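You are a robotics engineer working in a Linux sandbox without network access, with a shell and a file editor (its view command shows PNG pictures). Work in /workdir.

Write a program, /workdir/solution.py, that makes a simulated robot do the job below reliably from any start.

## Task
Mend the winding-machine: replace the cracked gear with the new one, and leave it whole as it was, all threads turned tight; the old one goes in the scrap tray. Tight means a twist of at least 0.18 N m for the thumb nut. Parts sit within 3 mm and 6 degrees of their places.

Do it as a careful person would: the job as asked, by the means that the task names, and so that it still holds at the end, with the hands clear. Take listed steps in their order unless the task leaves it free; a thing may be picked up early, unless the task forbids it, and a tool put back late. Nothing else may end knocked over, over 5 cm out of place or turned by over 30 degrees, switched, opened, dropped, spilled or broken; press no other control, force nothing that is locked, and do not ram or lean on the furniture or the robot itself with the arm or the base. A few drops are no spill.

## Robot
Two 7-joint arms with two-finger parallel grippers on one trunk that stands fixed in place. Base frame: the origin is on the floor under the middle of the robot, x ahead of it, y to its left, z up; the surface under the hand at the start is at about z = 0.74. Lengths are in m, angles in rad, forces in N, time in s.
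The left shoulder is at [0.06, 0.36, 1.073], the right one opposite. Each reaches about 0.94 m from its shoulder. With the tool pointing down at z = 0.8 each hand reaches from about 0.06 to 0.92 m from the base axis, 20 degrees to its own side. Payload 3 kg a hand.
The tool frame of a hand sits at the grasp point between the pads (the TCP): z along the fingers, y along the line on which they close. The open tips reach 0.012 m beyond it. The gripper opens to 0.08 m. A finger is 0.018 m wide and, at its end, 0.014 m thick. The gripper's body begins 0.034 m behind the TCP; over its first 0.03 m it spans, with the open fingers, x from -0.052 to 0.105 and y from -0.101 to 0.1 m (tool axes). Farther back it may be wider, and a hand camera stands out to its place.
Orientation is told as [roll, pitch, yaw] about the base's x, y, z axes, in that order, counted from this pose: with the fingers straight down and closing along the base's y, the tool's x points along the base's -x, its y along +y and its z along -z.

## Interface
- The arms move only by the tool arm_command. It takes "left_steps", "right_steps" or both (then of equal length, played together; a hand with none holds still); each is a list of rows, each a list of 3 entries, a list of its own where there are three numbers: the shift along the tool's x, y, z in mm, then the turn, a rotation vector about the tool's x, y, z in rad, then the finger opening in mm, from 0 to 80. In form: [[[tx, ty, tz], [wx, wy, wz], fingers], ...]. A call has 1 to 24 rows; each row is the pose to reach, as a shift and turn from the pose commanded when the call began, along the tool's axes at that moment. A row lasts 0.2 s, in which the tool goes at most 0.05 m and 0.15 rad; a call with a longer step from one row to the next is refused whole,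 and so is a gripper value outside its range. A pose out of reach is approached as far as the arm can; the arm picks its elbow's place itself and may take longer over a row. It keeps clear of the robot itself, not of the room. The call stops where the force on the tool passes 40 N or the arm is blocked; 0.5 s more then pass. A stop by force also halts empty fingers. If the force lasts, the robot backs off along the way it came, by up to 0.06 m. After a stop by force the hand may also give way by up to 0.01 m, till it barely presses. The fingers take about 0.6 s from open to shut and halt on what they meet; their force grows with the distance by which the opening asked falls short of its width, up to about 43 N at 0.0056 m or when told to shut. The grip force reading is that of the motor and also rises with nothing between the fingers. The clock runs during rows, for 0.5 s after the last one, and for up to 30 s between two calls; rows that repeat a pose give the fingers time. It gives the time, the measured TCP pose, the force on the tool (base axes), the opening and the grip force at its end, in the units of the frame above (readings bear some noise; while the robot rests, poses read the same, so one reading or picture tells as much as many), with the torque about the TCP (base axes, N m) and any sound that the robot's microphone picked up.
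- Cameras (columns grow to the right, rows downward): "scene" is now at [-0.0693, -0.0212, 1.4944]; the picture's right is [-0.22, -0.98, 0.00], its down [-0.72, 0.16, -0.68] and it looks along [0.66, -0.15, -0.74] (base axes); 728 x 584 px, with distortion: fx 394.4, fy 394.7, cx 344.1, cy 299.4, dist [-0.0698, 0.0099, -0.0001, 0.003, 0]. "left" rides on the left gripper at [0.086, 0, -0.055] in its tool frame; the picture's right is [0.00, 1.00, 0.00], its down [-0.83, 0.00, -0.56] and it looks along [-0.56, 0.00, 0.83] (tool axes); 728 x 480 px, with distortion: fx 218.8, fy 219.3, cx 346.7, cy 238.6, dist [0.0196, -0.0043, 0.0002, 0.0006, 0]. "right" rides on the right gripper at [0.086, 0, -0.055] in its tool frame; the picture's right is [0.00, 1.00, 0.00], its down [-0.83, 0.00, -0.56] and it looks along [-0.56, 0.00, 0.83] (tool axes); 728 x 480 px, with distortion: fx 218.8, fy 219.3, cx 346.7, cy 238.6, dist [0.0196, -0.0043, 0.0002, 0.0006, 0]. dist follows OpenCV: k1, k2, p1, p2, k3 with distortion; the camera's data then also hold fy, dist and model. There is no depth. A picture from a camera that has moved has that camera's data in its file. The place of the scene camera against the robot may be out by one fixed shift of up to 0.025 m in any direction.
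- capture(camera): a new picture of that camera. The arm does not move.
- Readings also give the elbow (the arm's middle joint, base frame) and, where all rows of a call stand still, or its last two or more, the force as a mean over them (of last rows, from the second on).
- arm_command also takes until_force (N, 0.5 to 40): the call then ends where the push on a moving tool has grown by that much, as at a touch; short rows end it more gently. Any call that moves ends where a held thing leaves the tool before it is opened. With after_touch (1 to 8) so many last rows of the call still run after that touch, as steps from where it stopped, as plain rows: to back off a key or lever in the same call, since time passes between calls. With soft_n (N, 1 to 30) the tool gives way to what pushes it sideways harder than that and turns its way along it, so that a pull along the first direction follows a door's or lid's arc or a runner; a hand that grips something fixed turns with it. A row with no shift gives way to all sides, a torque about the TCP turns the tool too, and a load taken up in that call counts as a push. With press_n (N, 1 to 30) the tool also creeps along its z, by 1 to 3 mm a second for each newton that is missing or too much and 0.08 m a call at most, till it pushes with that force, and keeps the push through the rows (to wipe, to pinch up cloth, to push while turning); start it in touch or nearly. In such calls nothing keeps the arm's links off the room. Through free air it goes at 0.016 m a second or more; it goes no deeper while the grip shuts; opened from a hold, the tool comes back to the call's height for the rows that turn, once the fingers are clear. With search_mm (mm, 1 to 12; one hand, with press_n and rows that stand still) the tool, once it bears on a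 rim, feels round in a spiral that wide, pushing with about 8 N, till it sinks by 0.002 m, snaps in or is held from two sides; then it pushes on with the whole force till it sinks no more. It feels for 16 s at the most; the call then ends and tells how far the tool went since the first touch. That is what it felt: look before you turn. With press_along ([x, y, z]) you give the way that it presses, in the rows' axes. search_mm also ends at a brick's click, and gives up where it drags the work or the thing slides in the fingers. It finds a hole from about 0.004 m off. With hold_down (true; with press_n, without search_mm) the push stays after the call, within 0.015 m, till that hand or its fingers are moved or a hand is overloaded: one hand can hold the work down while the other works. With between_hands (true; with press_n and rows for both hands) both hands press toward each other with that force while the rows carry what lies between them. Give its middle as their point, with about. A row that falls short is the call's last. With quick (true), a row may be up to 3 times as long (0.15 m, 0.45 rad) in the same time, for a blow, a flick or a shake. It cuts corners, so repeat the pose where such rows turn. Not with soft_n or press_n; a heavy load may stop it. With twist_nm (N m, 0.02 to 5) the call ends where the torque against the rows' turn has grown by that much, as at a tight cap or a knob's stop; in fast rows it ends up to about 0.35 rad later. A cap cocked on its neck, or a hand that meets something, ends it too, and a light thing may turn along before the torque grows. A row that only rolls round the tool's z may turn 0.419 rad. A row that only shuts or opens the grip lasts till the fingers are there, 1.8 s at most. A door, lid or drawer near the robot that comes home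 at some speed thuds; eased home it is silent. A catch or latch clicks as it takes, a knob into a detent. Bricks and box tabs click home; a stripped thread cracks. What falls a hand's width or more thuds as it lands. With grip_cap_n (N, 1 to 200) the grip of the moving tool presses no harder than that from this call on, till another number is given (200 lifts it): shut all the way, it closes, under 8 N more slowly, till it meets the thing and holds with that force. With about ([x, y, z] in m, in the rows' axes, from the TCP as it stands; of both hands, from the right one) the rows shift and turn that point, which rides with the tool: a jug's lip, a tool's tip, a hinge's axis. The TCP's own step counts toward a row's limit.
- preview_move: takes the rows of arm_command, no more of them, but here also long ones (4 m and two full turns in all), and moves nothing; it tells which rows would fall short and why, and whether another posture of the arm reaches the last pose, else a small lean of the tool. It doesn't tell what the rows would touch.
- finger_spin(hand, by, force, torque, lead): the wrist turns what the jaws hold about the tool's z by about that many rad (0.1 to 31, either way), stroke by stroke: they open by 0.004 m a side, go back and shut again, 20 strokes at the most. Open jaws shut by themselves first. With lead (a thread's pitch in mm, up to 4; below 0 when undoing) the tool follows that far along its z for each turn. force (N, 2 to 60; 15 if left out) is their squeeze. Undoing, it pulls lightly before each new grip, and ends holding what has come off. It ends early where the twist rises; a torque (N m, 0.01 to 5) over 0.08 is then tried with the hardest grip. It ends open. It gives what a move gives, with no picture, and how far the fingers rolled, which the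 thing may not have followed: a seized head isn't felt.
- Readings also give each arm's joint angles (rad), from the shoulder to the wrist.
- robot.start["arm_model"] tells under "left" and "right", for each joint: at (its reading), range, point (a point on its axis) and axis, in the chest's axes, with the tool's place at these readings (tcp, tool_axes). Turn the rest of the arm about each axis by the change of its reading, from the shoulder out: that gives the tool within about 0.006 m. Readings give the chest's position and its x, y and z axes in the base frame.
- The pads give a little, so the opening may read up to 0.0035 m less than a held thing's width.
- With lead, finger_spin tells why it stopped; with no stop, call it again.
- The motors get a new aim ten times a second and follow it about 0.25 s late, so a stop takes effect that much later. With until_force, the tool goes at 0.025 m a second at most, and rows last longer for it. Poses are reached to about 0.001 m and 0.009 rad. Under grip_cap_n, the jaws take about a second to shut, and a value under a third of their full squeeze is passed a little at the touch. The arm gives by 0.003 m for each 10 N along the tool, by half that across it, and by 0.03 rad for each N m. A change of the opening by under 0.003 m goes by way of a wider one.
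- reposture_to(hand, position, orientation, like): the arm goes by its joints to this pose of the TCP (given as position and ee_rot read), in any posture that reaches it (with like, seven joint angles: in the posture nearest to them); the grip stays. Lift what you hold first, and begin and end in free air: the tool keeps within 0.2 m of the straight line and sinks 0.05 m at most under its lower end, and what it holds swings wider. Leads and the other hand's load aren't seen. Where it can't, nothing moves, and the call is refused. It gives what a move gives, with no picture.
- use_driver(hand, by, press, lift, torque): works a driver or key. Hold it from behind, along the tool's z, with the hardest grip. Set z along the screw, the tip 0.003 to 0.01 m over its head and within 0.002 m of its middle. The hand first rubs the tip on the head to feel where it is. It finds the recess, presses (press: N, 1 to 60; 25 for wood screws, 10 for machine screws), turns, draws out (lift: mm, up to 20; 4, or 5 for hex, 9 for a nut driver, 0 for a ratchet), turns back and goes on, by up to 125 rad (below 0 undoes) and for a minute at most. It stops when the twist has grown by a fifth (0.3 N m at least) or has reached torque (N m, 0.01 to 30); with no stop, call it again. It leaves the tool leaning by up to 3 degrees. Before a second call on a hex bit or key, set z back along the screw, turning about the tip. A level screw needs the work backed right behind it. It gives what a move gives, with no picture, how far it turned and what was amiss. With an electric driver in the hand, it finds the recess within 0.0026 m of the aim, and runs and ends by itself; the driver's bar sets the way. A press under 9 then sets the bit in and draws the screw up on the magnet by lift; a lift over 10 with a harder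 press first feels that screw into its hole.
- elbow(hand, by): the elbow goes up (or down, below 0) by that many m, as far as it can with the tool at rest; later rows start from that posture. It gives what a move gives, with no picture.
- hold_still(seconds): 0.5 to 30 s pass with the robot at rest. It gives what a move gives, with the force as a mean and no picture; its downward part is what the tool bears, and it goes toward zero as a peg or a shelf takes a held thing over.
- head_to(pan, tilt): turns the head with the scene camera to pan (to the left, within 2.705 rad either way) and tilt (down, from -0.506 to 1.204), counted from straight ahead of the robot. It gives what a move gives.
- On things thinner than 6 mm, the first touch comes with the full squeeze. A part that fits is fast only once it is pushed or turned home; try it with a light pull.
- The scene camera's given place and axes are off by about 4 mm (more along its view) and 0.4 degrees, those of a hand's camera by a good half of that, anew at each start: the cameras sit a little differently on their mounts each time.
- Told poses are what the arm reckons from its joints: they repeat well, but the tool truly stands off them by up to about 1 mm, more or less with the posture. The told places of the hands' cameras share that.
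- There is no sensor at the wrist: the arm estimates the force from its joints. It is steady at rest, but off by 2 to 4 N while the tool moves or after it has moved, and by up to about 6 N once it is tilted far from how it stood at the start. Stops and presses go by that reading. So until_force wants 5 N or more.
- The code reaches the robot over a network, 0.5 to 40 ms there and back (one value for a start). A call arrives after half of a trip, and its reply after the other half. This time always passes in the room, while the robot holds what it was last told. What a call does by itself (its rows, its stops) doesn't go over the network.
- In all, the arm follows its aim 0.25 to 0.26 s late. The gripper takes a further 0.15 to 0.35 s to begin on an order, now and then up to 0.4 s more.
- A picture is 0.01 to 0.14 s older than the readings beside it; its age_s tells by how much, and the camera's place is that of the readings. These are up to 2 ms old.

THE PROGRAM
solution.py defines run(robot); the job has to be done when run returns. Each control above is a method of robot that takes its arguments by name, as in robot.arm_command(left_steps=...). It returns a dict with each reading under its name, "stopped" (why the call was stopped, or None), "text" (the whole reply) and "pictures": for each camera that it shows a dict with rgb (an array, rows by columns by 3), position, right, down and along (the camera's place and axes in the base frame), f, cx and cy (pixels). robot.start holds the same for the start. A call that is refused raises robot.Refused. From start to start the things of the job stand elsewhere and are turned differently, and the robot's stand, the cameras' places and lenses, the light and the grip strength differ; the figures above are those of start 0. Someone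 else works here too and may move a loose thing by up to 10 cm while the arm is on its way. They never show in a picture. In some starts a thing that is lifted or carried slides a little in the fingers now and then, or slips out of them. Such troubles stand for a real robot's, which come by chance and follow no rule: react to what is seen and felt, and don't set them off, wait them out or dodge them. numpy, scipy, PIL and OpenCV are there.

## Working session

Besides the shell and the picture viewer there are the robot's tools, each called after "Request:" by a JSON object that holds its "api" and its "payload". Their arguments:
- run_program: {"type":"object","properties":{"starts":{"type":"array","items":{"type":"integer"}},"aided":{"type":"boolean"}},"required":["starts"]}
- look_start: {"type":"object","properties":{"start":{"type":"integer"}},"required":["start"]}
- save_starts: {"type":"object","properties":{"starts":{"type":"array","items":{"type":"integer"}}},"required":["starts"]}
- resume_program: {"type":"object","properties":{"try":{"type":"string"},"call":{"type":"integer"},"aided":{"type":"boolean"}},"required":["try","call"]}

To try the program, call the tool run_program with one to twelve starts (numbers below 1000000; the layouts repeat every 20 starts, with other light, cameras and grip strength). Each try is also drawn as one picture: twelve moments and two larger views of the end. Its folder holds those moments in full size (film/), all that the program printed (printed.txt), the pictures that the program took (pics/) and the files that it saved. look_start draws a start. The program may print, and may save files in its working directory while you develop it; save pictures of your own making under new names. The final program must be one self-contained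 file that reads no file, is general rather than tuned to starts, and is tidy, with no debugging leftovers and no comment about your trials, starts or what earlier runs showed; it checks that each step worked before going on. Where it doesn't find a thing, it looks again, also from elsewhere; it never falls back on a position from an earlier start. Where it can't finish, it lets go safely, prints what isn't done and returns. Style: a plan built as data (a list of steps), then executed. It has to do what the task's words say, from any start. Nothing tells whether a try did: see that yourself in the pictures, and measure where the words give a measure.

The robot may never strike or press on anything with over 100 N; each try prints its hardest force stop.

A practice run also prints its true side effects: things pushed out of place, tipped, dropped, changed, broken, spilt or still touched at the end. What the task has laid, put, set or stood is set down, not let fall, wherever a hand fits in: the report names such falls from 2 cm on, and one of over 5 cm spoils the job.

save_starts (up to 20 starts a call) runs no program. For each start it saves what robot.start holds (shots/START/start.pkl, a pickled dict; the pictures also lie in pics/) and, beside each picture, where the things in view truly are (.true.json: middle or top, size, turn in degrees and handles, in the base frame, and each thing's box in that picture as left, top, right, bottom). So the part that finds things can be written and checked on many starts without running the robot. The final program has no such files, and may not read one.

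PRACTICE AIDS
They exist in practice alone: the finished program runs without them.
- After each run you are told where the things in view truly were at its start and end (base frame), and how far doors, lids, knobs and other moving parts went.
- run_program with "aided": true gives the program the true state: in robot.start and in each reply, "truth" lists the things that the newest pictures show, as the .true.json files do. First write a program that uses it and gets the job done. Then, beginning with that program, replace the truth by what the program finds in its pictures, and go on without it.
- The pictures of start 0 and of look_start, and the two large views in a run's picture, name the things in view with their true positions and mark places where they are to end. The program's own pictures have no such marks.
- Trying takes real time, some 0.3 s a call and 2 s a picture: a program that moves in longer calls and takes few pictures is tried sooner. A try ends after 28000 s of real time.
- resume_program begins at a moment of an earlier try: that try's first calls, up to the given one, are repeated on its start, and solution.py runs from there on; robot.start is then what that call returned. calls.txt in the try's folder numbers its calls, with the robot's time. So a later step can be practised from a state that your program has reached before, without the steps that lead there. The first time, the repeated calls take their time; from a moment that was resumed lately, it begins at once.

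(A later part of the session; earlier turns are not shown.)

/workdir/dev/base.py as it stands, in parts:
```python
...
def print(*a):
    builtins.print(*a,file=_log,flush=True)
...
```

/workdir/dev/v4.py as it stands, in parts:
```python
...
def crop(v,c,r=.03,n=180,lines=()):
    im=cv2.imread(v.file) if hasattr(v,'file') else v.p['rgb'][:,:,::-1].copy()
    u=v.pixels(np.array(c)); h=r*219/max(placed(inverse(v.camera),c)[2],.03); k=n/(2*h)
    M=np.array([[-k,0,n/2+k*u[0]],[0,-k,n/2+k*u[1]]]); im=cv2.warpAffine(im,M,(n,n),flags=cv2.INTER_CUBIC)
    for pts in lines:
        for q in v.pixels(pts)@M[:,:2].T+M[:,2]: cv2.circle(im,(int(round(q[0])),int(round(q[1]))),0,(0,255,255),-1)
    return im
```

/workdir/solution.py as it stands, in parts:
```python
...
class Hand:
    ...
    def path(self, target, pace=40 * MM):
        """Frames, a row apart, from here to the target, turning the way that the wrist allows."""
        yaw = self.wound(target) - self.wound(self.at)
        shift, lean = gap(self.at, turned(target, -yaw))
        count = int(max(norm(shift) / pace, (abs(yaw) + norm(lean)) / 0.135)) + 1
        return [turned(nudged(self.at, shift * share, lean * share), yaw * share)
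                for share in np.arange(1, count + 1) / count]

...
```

Request:
{"api": "run_program", "payload": {"starts": [280,281,283,284,286,289,290,293,294,295,296,298]}}

```text
start 280: the program ran to its end; ended at 818 s after 604 calls; force stops 0; side effects: none; picture: runs/032_start280/film.png
truly, at the start (base frame, m): pinion middle [0.585, -0.193, 0.786], turned -75.0 degrees; gear middle [0.586, -0.483, 0.768], turned 34.0 degrees; gear bridge middle [0.585, -0.15, 0.787], turned -90.0 degrees; crank middle [0.571, -0.112, 0.813], turned 150.0 degrees; winding cone middle [0.585, -0.193, 0.834], turned -75.0 degrees; axle cap middle [0.585, -0.12, 0.811], turned -90.0 degrees; thumb nut middle [0.585, -0.05, 0.799], turned -90.0 degrees; thumb nut middle [0.585, -0.25, 0.799], turned -90.0 degrees; cracked gear middle [0.588, -0.12, 0.786], turned -90.0 degrees; scrap tray top [0.61, 0.185, 0.755], turned -90.0 degrees; scrap tray middle [0.61, 0.185, 0.761], turned -90.0 degrees; winder base middle [0.585, -0.15, 0.782], turned -90.0 degrees; project board middle [0.545, -0.15, 0.745], turned -90.0 degrees
truly, at the end (base frame, m): pinion middle [0.584, -0.193, 0.786], turned -76.0 degrees; gear middle [0.584, -0.12, 0.786], turned 29.0 degrees; gear bridge middle [0.583, -0.151, 0.787], turned -91.0 degrees; crank middle [0.57, -0.112, 0.813], turned 149.0 degrees; winding cone middle [0.583, -0.193, 0.834], turned -75.0 degrees; axle cap middle [0.584, -0.12, 0.811], turned -91.0 degrees; thumb nut middle [0.585, -0.05, 0.799], turned -167.0 degrees; thumb nut middle [0.583, -0.25, 0.799], turned -130.0 degrees; cracked gear middle [0.615, 0.185, 0.772], turned -90.0 degrees; scrap tray top [0.61, 0.185, 0.755],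 turned -90.0 degrees
The winder is mended.

start 281: the program ran to its end; ended at 827 s after 591 calls; force stops 0; side effects: none; picture: runs/032_start281/film.png
truly, at the start (base frame, m): pinion middle [0.535, -0.143, 0.786], turned -75.0 degrees; gear middle [0.481, -0.346, 0.768], turned -9.0 degrees; gear bridge middle [0.535, -0.1, 0.787], turned -90.0 degrees; crank middle [0.521, -0.062, 0.813], turned 150.0 degrees; winding cone middle [0.535, -0.143, 0.834], turned -75.0 degrees; axle cap middle [0.535, -0.07, 0.811], turned -90.0 degrees; thumb nut middle [0.535, 0.0, 0.799], turned -90.0 degrees; thumb nut middle [0.535, -0.2, 0.799], turned -90.0 degrees; cracked gear middle [0.538, -0.07, 0.786], turned -90.0 degrees; scrap tray top [0.56, 0.235, 0.755], turned -90.0 degrees; scrap tray middle [0.56, 0.235, 0.761], turned -90.0 degrees; winder leaflet middle [0.795, -0.115, 0.873], turned -94.0 degrees; winder base middle [0.535, -0.1, 0.782], turned -90.0 degrees; project board middle [0.495, -0.1, 0.745], turned -90.0 degrees
truly, at the end (base frame, m): pinion middle [0.533, -0.142, 0.786], turned -77.0 degrees; gear middle [0.532, -0.07, 0.786], turned -90.0 degrees; gear bridge middle [0.533, -0.101, 0.787], turned -90.0 degrees; crank middle [0.519, -0.062, 0.813], turned 150.0 degrees; winding cone middle [0.533, -0.142, 0.834], turned -75.0 degrees; axle cap middle [0.533, -0.07, 0.811], turned -91.0 degrees; thumb nut middle [0.532, 0.0, 0.799], turned -167.0 degrees; thumb nut middle [0.534, -0.2, 0.799], turned 178.0 degrees; cracked gear middle [0.563, 0.235, 0.772], turned -90.0 degrees; scrap tray top [0.56, 0.235, 0.755], turned -90.0 degrees; yellow t-shirt middle [0.673, -0.671, 0.772], its own corners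 (two of the hem, then the upper outer ends) [[0.594, -0.676, 0.741], [0.666, -0.667, 0.741], [0.722, -0.769, 0.741], [0.618, -0.594, 0.741]], the middle of its top edge [0.757, -0.693, 0.745], 20% lying open
The winder is mended.

start 283: the program ran to its end; ended at 772 s after 551 calls; force stops 0; side effects: none; picture: runs/032_start283/film.png
truly, at the start (base frame, m): pinion middle [0.635, -0.293, 0.786], turned -75.0 degrees; gear middle [0.639, -0.571, 0.768], turned 121.0 degrees; gear bridge middle [0.635, -0.25, 0.787], turned -90.0 degrees; crank middle [0.621, -0.212, 0.813], turned 150.0 degrees; winding cone middle [0.635, -0.293, 0.834], turned -75.0 degrees; axle cap middle [0.635, -0.22, 0.811], turned -90.0 degrees; thumb nut middle [0.635, -0.15, 0.799], turned -90.0 degrees; thumb nut middle [0.635, -0.35, 0.799], turned -90.0 degrees; cracked gear middle [0.638, -0.22, 0.786], turned -90.0 degrees; scrap tray top [0.66, 0.085, 0.755], turned -90.0 degrees; project board middle [0.595, -0.25, 0.745], turned -90.0 degrees; winder base middle [0.635, -0.25, 0.782], turned -90.0 degrees; scrap tray middle [0.66, 0.085, 0.761], turned -90.0 degrees
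truly, at the end (base frame, m): pinion middle [0.634, -0.294, 0.786], turned -77.0 degrees; gear middle [0.634, -0.221, 0.786], turned 150.0 degrees; gear bridge middle [0.634, -0.251, 0.787], turned -90.0 degrees; crank middle [0.621, -0.213, 0.813], turned 150.0 degrees; winding cone middle [0.634, -0.294, 0.834], turned -75.0 degrees; axle cap middle [0.635, -0.221, 0.811], turned -90.0 degrees; thumb nut middle [0.635, -0.151, 0.799], turned -156.0 degrees; thumb nut middle [0.635, -0.351, 0.799], turned -137.0 degrees; cracked gear middle [0.665, 0.084, 0.772], turned -90.0 degrees; scrap tray top [0.66, 0.085, 0.755], turned -90.0 degrees
The winder is mended.

start 284: the program ran to its end; ended at 748 s after 563 calls; force stops 0; side effects: none; picture: runs/032_start284/film.png
truly, at the start (base frame, m): pinion middle [0.485, -0.193, 0.786], turned -75.0 degrees; gear middle [0.441, -0.372, 0.768], turned -19.0 degrees; gear bridge middle [0.485, -0.15, 0.787], turned -90.0 degrees; crank middle [0.471, -0.112, 0.813], turned 150.0 degrees; winding cone middle [0.485, -0.193, 0.834], turned -75.0 degrees; axle cap middle [0.485, -0.12, 0.811], turned -90.0 degrees; thumb nut middle [0.485, -0.05, 0.799], turned -90.0 degrees; thumb nut middle [0.485, -0.25, 0.799], turned -90.0 degrees; cracked gear middle [0.488, -0.12, 0.786], turned -90.0 degrees; scrap tray top [0.51, 0.185, 0.755], turned -90.0 degrees; scrap tray middle [0.51, 0.185, 0.761], turned -90.0 degrees; yellow t-shirt middle [0.623, -0.721, 0.772], its own corners (two of the hem, then the upper outer ends) [[0.544, -0.726, 0.741], [0.616, -0.717, 0.741], [0.672, -0.819, 0.741], [0.568, -0.644, 0.741]], the middle of its top edge [0.707, -0.743, 0.745], 20% lying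 open; winder base middle [0.485, -0.15, 0.782], turned -90.0 degrees; project board middle [0.445, -0.15, 0.745], turned -90.0 degrees; winder leaflet middle [0.779, -0.142, 0.873], turned -86.0 degrees; striped fabric bundle middle [0.965, 0.344, 0.8], turned -94.0 degrees
truly, at the end (base frame, m): pinion middle [0.484, -0.194, 0.786], turned -77.0 degrees; gear middle [0.484, -0.121, 0.786], turned 30.0 degrees; gear bridge middle [0.484, -0.151, 0.787], turned -90.0 degrees; crank middle [0.47, -0.113, 0.813], turned 149.0 degrees; winding cone middle [0.484, -0.193, 0.834], turned -75.0 degrees; axle cap middle [0.484, -0.121, 0.811], turned -90.0 degrees; thumb nut middle [0.484, -0.051, 0.799], turned 179.0 degrees; thumb nut middle [0.484, -0.251, 0.799], turned -146.0 degrees; cracked gear middle [0.515, 0.185, 0.772], turned -90.0 degrees; scrap tray top [0.51, 0.185, 0.755], turned -90.0 degrees; yellow t-shirt middle [0.623, -0.721, 0.772], its own corners (two of the hem, then the upper outer ends) [[0.544, -0.726, 0.741], [0.616, -0.717, 0.741], [0.672, -0.819, 0.741], [0.568, -0.644, 0.741]], the middle of its top edge [0.707, -0.743, 0.745], 20% lying open
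The winder is mended.

start 286: the program ran to its end; ended at 800 s after 578 calls; force stops 0; side effects: none; picture: runs/032_start286/film.png
truly, at the start (base frame, m): pinion middle [0.635, -0.093, 0.786], turned -75.0 degrees; gear middle [0.692, -0.332, 0.768], turned 139.0 degrees; gear bridge middle [0.635, -0.05, 0.787], turned -90.0 degrees; crank middle [0.621, -0.012, 0.813], turned 150.0 degrees; winding cone middle [0.635, -0.093, 0.834], turned -75.0 degrees; axle cap middle [0.635, -0.02, 0.811], turned -90.0 degrees; thumb nut middle [0.635, 0.05, 0.799], turned -90.0 degrees; thumb nut middle [0.635, -0.15, 0.799], turned -90.0 degrees; cracked gear middle [0.638, -0.02, 0.786], turned -90.0 degrees; scrap tray top [0.66, 0.285, 0.755], turned -90.0 degrees; scrap tray middle [0.66, 0.285, 0.761], turned -90.0 degrees; project board middle [0.595, -0.05, 0.745], turned -90.0 degrees; winder base middle [0.635, -0.05, 0.782], turned -90.0 degrees
truly, at the end (base frame, m): pinion middle [0.634, -0.093, 0.786], turned -75.0 degrees; gear middle [0.634, -0.02, 0.786], turned 149.0 degrees; gear bridge middle [0.634, -0.051, 0.787], turned -90.0 degrees; crank middle [0.621, -0.012, 0.813], turned 148.0 degrees; winding cone middle [0.634, -0.092, 0.834], turned -75.0 degrees; axle cap middle [0.635, -0.02, 0.811], turned -90.0 degrees; thumb nut middle [0.635, 0.05, 0.799], turned -175.0 degrees; thumb nut middle [0.634, -0.15, 0.799], turned -162.0 degrees; cracked gear middle [0.665, 0.284, 0.772], turned -90.0 degrees; scrap tray top [0.661, 0.285, 0.755], turned -90.0 degrees
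The winder is mended.

start 289: the program ran to its end; ended at 888 s after 626 calls; force stops 0; side effects: none; picture: runs/032_start289/film.png
truly, at the start (base frame, m): pinion middle [0.585, -0.093, 0.786], turned -75.0 degrees; gear middle [0.574, -0.324, 0.768], turned -45.0 degrees; gear bridge middle [0.585, -0.05, 0.787], turned -90.0 degrees; crank middle [0.571, -0.012, 0.813], turned 150.0 degrees; winding cone middle [0.585, -0.093, 0.834], turned -75.0 degrees; axle cap middle [0.585, -0.02, 0.811], turned -90.0 degrees; thumb nut middle [0.585, 0.05, 0.799], turned -90.0 degrees; thumb nut middle [0.585, -0.15, 0.799], turned -90.0 degrees; cracked gear middle [0.588, -0.02, 0.786], turned -90.0 degrees; scrap tray top [0.61, 0.285, 0.755], turned -90.0 degrees; scrap tray middle [0.61, 0.285, 0.761], turned -90.0 degrees; winder base middle [0.585, -0.05, 0.782], turned -90.0 degrees; project board middle [0.545, -0.05, 0.745], turned -90.0 degrees; winder leaflet middle [0.88, -0.072, 0.873], turned -89.0 degrees
truly, at the end (base frame, m): pinion middle [0.584, -0.091, 0.786], turned -79.0 degrees; gear middle [0.584, -0.018, 0.786], turned -30.0 degrees; gear bridge middle [0.584, -0.047, 0.787], turned -90.0 degrees; crank middle [0.57, -0.009, 0.813], turned 150.0 degrees; winding cone middle [0.584, -0.091, 0.834], turned -77.0 degrees; axle cap middle [0.584, -0.018, 0.811], turned -109.0 degrees; thumb nut middle [0.584, 0.052, 0.799], turned -171.0 degrees; thumb nut middle [0.584, -0.148, 0.799], turned -161.0 degrees; cracked gear middle [0.614, 0.285, 0.772], turned -90.0 degrees; scrap tray top [0.61, 0.285, 0.755], turned -90.0 degrees; yellow t-shirt middle [0.723, -0.621, 0.772], its own corners (two of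 the hem, then the upper outer ends) [[0.644, -0.626, 0.741], [0.716, -0.617, 0.741], [0.772, -0.719, 0.741], [0.668, -0.544, 0.741]], the middle of its top edge [0.807, -0.643, 0.745], 20% lying open
fit new gear: the new gear is not in the fingers
The winder is mended.

start 290: the program ran to its end; ended at 799 s after 578 calls; force stops 0; side effects: none; picture: runs/032_start290/film.png
truly, at the start (base frame, m): pinion middle [0.485, -0.143, 0.786], turned -75.0 degrees; gear middle [0.472, -0.368, 0.768], turned -81.0 degrees; gear bridge middle [0.485, -0.1, 0.787], turned -90.0 degrees; crank middle [0.471, -0.062, 0.813], turned 150.0 degrees; winding cone middle [0.485, -0.143, 0.834], turned -75.0 degrees; axle cap middle [0.485, -0.07, 0.811], turned -90.0 degrees; thumb nut middle [0.485, 0.0, 0.799], turned -90.0 degrees; thumb nut middle [0.485, -0.2, 0.799], turned -90.0 degrees; cracked gear middle [0.488, -0.07, 0.786], turned -90.0 degrees; scrap tray top [0.51, 0.235, 0.755], turned -90.0 degrees; scrap tray middle [0.51, 0.235, 0.761], turned -90.0 degrees; winder base middle [0.485, -0.1, 0.782], turned -90.0 degrees; winder leaflet middle [0.767, -0.176, 0.873], turned -94.0 degrees; project board middle [0.445, -0.1, 0.745], turned -90.0 degrees
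truly, at the end (base frame, m): pinion middle [0.483, -0.144, 0.786], turned -80.0 degrees; gear middle [0.484, -0.071, 0.786], turned -90.0 degrees; gear bridge middle [0.484, -0.101, 0.787], turned -90.0 degrees; crank middle [0.47, -0.063, 0.813], turned 150.0 degrees; winding cone middle [0.484, -0.144, 0.834], turned -78.0 degrees; axle cap middle [0.484, -0.071, 0.811], turned -90.0 degrees; thumb nut middle [0.485, -0.001, 0.799], turned -179.0 degrees; thumb nut middle [0.483, -0.201, 0.799], turned -160.0 degrees; cracked gear middle [0.514, 0.235, 0.772], turned -90.0 degrees; scrap tray top [0.51, 0.235, 0.755], turned -90.0 degrees; yellow t-shirt middle [0.623, -0.671, 0.772], its own corners (two of the hem, then the upper outer ends) [[0.544, -0.676, 0.741], [0.616, -0.667, 0.741], [0.672, -0.769, 0.741], [0.568, -0.594, 0.741]], the middle of its top edge [0.707, -0.693, 0.745], 20% lying open
The winder is mended.

start 293: the program ran to its end; ended at 1007 s after 803 calls; force stops 0; side effects: none; picture: runs/032_start293/film.png
truly, at the start (base frame, m): pinion middle [0.685, -0.093, 0.786], turned -75.0 degrees; gear middle [0.682, -0.276, 0.768], turned -152.0 degrees; gear bridge middle [0.685, -0.05, 0.787], turned -90.0 degrees; crank middle [0.671, -0.012, 0.813], turned 150.0 degrees; winding cone middle [0.685, -0.093, 0.834], turned -75.0 degrees; axle cap middle [0.685, -0.02, 0.811], turned -90.0 degrees; thumb nut middle [0.685, 0.05, 0.799], turned -90.0 degrees; thumb nut middle [0.685, -0.15, 0.799], turned -90.0 degrees; cracked gear middle [0.688, -0.02, 0.786], turned -90.0 degrees; scrap tray top [0.71, 0.285, 0.755], turned -90.0 degrees; project board middle [0.645, -0.05, 0.745], turned -90.0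 degrees; winder base middle [0.685, -0.05, 0.782], turned -90.0 degrees; scrap tray middle [0.71, 0.285, 0.761], turned -90.0 degrees
truly, at the end (base frame, m): pinion middle [0.684, -0.093, 0.786], turned -76.0 degrees; gear middle [0.684, -0.021, 0.786], turned -150.0 degrees; gear bridge middle [0.684, -0.051, 0.787], turned -90.0 degrees; crank middle [0.67, -0.012, 0.813], turned 150.0 degrees; winding cone middle [0.684, -0.093, 0.834], turned -75.0 degrees; axle cap middle [0.684, -0.021, 0.811], turned -89.0 degrees; thumb nut middle [0.684, 0.049, 0.799], turned 12.0 degrees; thumb nut middle [0.684, -0.151, 0.799], turned -152.0 degrees; cracked gear middle [0.714, 0.285, 0.772], turned -90.0 degrees; scrap tray top [0.71, 0.285, 0.755], turned -90.0 degrees
fit second nut: the second nut is not in the fingers
The winder is mended.

start 294: the program ran to its end; ended at 796 s after 587 calls; force stops 0; side effects: none; picture: runs/032_start294/film.png
truly, at the start (base frame, m): pinion middle [0.685, -0.193, 0.786], turned -75.0 degrees; gear middle [0.663, -0.445, 0.768], turned 90.0 degrees; gear bridge middle [0.685, -0.15, 0.787], turned -90.0 degrees; crank middle [0.671, -0.112, 0.813], turned 150.0 degrees; winding cone middle [0.685, -0.193, 0.834], turned -75.0 degrees; axle cap middle [0.685, -0.12, 0.811], turned -90.0 degrees; thumb nut middle [0.685, -0.05, 0.799], turned -90.0 degrees; thumb nut middle [0.685, -0.25, 0.799], turned -90.0 degrees; cracked gear middle [0.688, -0.12, 0.786], turned -90.0 degrees; scrap tray top [0.71, 0.185, 0.755], turned -90.0 degrees; scrap tray middle [0.71, 0.185, 0.761], turned -90.0 degrees; project board middle [0.645, -0.15, 0.745], turned -90.0 degrees; winder base middle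 [0.685, -0.15, 0.782], turned -90.0 degrees
truly, at the end (base frame, m): pinion middle [0.683, -0.193, 0.786], turned -77.0 degrees; gear middle [0.684, -0.12, 0.786], turned 89.0 degrees; gear bridge middle [0.684, -0.15, 0.787], turned -90.0 degrees; crank middle [0.67, -0.112, 0.813], turned 149.0 degrees; winding cone middle [0.683, -0.193, 0.834], turned -76.0 degrees; axle cap middle [0.684, -0.12, 0.811], turned -91.0 degrees; thumb nut middle [0.685, -0.05, 0.799], turned -168.0 degrees; thumb nut middle [0.683, -0.25, 0.799], turned -130.0 degrees; cracked gear middle [0.714, 0.185, 0.772], turned -90.0 degrees; scrap tray top [0.71, 0.185, 0.755], turned -90.0 degrees
The winder is mended.

start 295: the program ran to its end; ended at 758 s after 557 calls; force stops 0; side effects: none; picture: runs/032_start295/film.png
truly, at the start (base frame, m): pinion middle [0.635, -0.293, 0.786], turned -75.0 degrees; gear middle [0.565, -0.461, 0.768], turned -103.0 degrees; gear bridge middle [0.635, -0.25, 0.787], turned -90.0 degrees; crank middle [0.621, -0.212, 0.813], turned 150.0 degrees; winding cone middle [0.635, -0.293, 0.834], turned -75.0 degrees; axle cap middle [0.635, -0.22, 0.811], turned -90.0 degrees; thumb nut middle [0.635, -0.15, 0.799], turned -90.0 degrees; thumb nut middle [0.635, -0.35, 0.799], turned -90.0 degrees; cracked gear middle [0.638, -0.22, 0.786], turned -90.0 degrees; scrap tray top [0.66, 0.085, 0.755], turned -90.0 degrees; scrap tray middle [0.66, 0.085, 0.761], turned -90.0 degrees; winder base middle [0.635, -0.25, 0.782], turned -90.0 degrees; project board middle [0.595, -0.25, 0.745], turned -90.0 degrees
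truly, at the end (base frame, m): pinion middle [0.634, -0.293, 0.786], turned -75.0 degrees; gear middle [0.635, -0.22, 0.786], turned -91.0 degrees; gear bridge middle [0.634, -0.25, 0.787], turned -91.0 degrees; crank middle [0.621, -0.212, 0.813], turned 149.0 degrees; winding cone middle [0.634, -0.293, 0.834], turned -76.0 degrees; axle cap middle [0.635, -0.22, 0.811], turned -91.0 degrees; thumb nut middle [0.635, -0.15, 0.799], turned -157.0 degrees; thumb nut middle [0.634, -0.35, 0.799], turned -131.0 degrees; cracked gear middle [0.664, 0.085, 0.772], turned -90.0 degrees; scrap tray top [0.66, 0.085, 0.755], turned -90.0 degrees
The winder is mended.

start 296: the program ran to its end; ended at 754 s after 562 calls; force stops 0; side effects: none; picture: runs/032_start296/film.png
truly, at the start (base frame, m): pinion middle [0.585, -0.293, 0.786], turned -75.0 degrees; gear middle [0.541, -0.554, 0.768], turned -155.0 degrees; gear bridge middle [0.585, -0.25, 0.787], turned -90.0 degrees; crank middle [0.571, -0.212, 0.813], turned 150.0 degrees; winding cone middle [0.585, -0.293, 0.834], turned -75.0 degrees; axle cap middle [0.585, -0.22, 0.811], turned -90.0 degrees; thumb nut middle [0.585, -0.15, 0.799], turned -90.0 degrees; thumb nut middle [0.585, -0.35, 0.799], turned -90.0 degrees; cracked gear middle [0.588, -0.22, 0.786], turned -90.0 degrees; scrap tray top [0.61, 0.085, 0.755], turned -90.0 degrees; winder base middle [0.585, -0.25, 0.782], turned -90.0 degrees; project board middle [0.545, -0.25, 0.745], turned -90.0 degrees; scrap tray middle [0.61, 0.085, 0.761], turned -90.0 degrees
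truly, at the end (base frame, m): pinion middle [0.585, -0.291, 0.786], turned -73.0 degrees; gear middle [0.585, -0.218, 0.786], turned -150.0 degrees; gear bridge middle [0.585, -0.248, 0.787], turned -90.0 degrees; crank middle [0.57, -0.21, 0.813], turned 150.0 degrees; winding cone middle [0.584, -0.291, 0.834], turned -75.0 degrees; axle cap middle [0.585, -0.219, 0.811], turned -90.0 degrees; thumb nut middle [0.584, -0.149, 0.799], turned -171.0 degrees; thumb nut middle [0.585, -0.349, 0.799], turned -135.0 degrees; cracked gear middle [0.614, 0.085, 0.772], turned -90.0 degrees; scrap tray top [0.61, 0.085, 0.755], turned -90.0 degrees
The winder is mended.

start 298: the program ran to its end; ended at 1084 s after 761 calls; force stops 0; side effects: none; picture: runs/032_start298/film.png
truly, at the start (base frame, m): pinion middle [0.635, -0.193, 0.786], turned -75.0 degrees; gear middle [0.651, -0.441, 0.768], turned 152.0 degrees; gear bridge middle [0.635, -0.15, 0.787], turned -90.0 degrees; crank middle [0.621, -0.112, 0.813], turned 150.0 degrees; winding cone middle [0.635, -0.193, 0.834], turned -75.0 degrees; axle cap middle [0.635, -0.12, 0.811], turned -90.0 degrees; thumb nut middle [0.635, -0.05, 0.799], turned -90.0 degrees; thumb nut middle [0.635, -0.25, 0.799], turned -90.0 degrees; cracked gear middle [0.638, -0.12, 0.786], turned -90.0 degrees; scrap tray top [0.66, 0.185, 0.755], turned -90.0 degrees; scrap tray middle [0.66, 0.185, 0.761], turned -90.0 degrees; project board middle [0.595, -0.15, 0.745], turned -90.0 degrees; winder base middle [0.635, -0.15, 0.782], turned -90.0 degrees
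truly, at the end (base frame, m): pinion middle [0.634, -0.193, 0.786], turned -76.0 degrees; gear middle [0.634, -0.12, 0.786], turned 149.0 degrees; gear bridge middle [0.633, -0.15, 0.787], turned -91.0 degrees; crank middle [0.62, -0.112, 0.813], turned 149.0 degrees; winding cone middle [0.634, -0.192, 0.834], turned -75.0 degrees; axle cap middle [0.634, -0.12, 0.811], turned -91.0 degrees; thumb nut middle [0.635, -0.05, 0.799], turned -163.0 degrees; thumb nut middle [0.633, -0.25, 0.799], turned -128.0 degrees; cracked gear middle [0.665, 0.185, 0.772], turned -90.0 degrees; scrap tray top [0.66, 0.185, 0.755], turned -90.0 degrees
take off bridge: the bridge is not in the fingers
fit bridge: the bridge is not in the fingers
fit bridge: the bridge leaves no room for the hand
fit bridge: the bridge has slid in the fingers
The winder is mended.
```

```bash
cd /workdir && cmp solution.py runs/032_start298/solution.py && echo same-as-tested && cp solution.py dev/old/solution_032.py && python - <<'E'
from PIL import Image, ImageDraw
import glob,os
num=lambda p:int(os.path.basename(p).split('_')[0])
W=Image.new('RGB',(4*330,3*195))
for i,d in enumerate(sorted(glob.glob('runs/032_*'))):
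    im=Image.open(max(glob.glob(d+'/pics/*_right.png'),key=num)).convert('RGB').crop((130,10,570,270)).resize((330,195)); ImageDraw.Draw(im).text((5,5),d[-3:],fill=(255,255,0)); W.paste(im,((i%4)*330,(i//4)*195))
W.save('/tmp/end032.png')
fs=[f for f in sorted(glob.glob('runs/032_start298/pics/*_right.png'),key=num) if 235<num(f)<620]; print(len(fs))
fs=fs[::max(1,-(-len(fs)//20))]
W=Image.new('RGB',(5*340,4*224))
for i,f in enumerate(fs):
    im=Image.open(f).convert('RGB').resize((340,224)); ImageDraw.Draw(im).text((5,5),str(num(f)),fill=(255,255,0)); W.paste(im,((i%5)*340,(i//5)*224))
W.save('/tmp/b298.png')
E
```

```text
same-as-tested
53
```

View /tmp/end032.png

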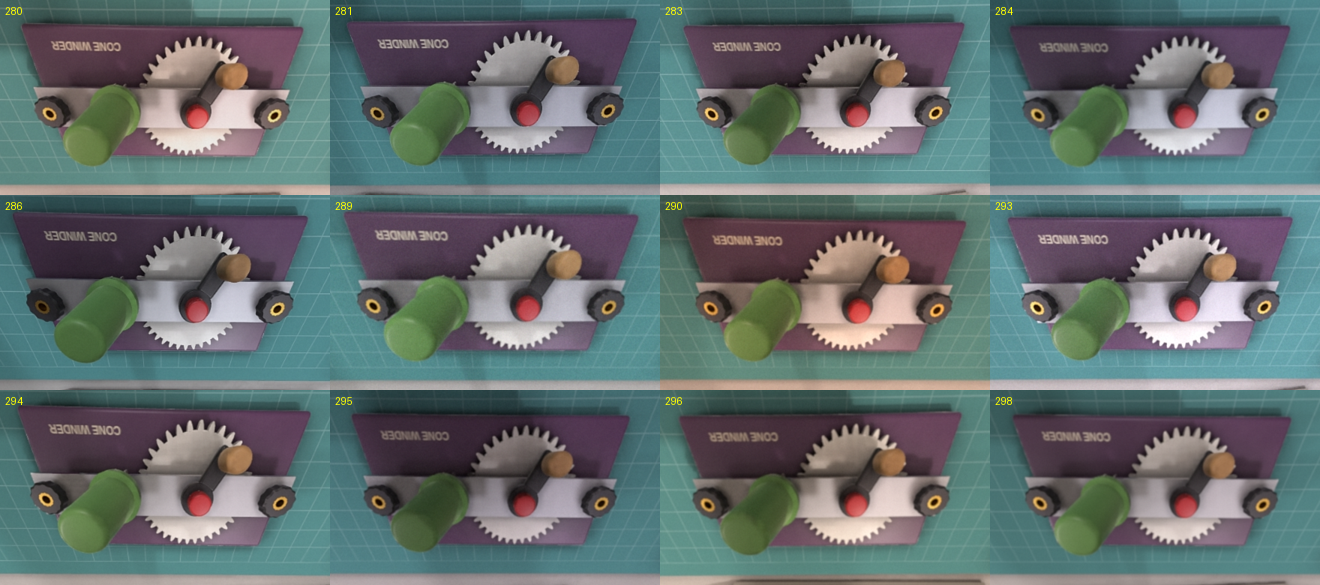

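View /tmp/b298.png

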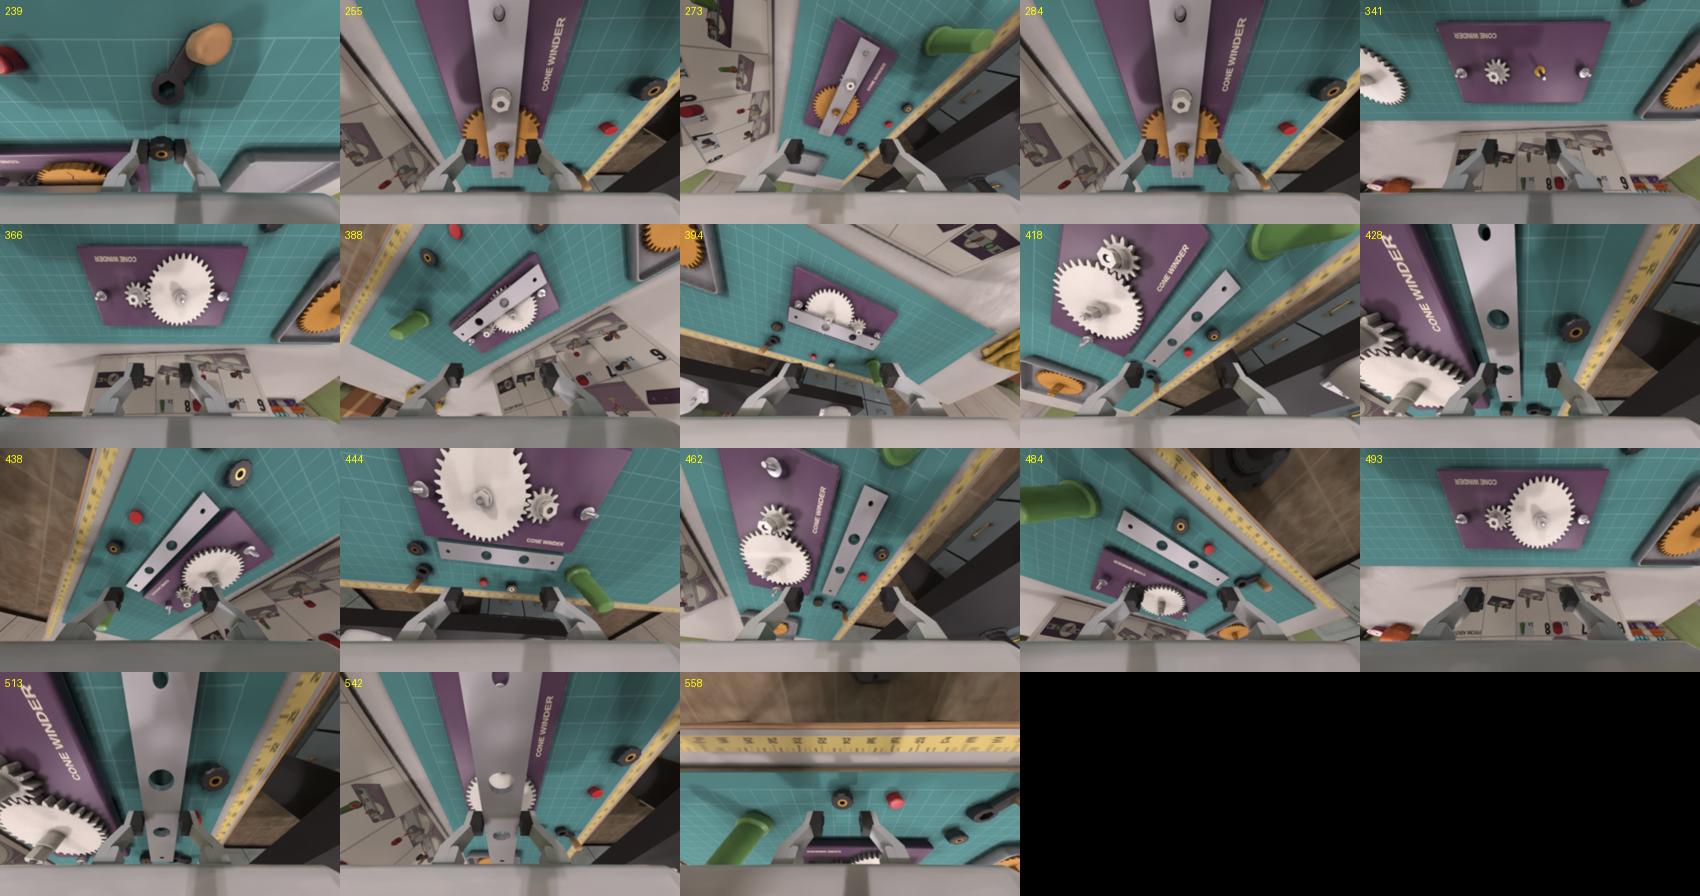

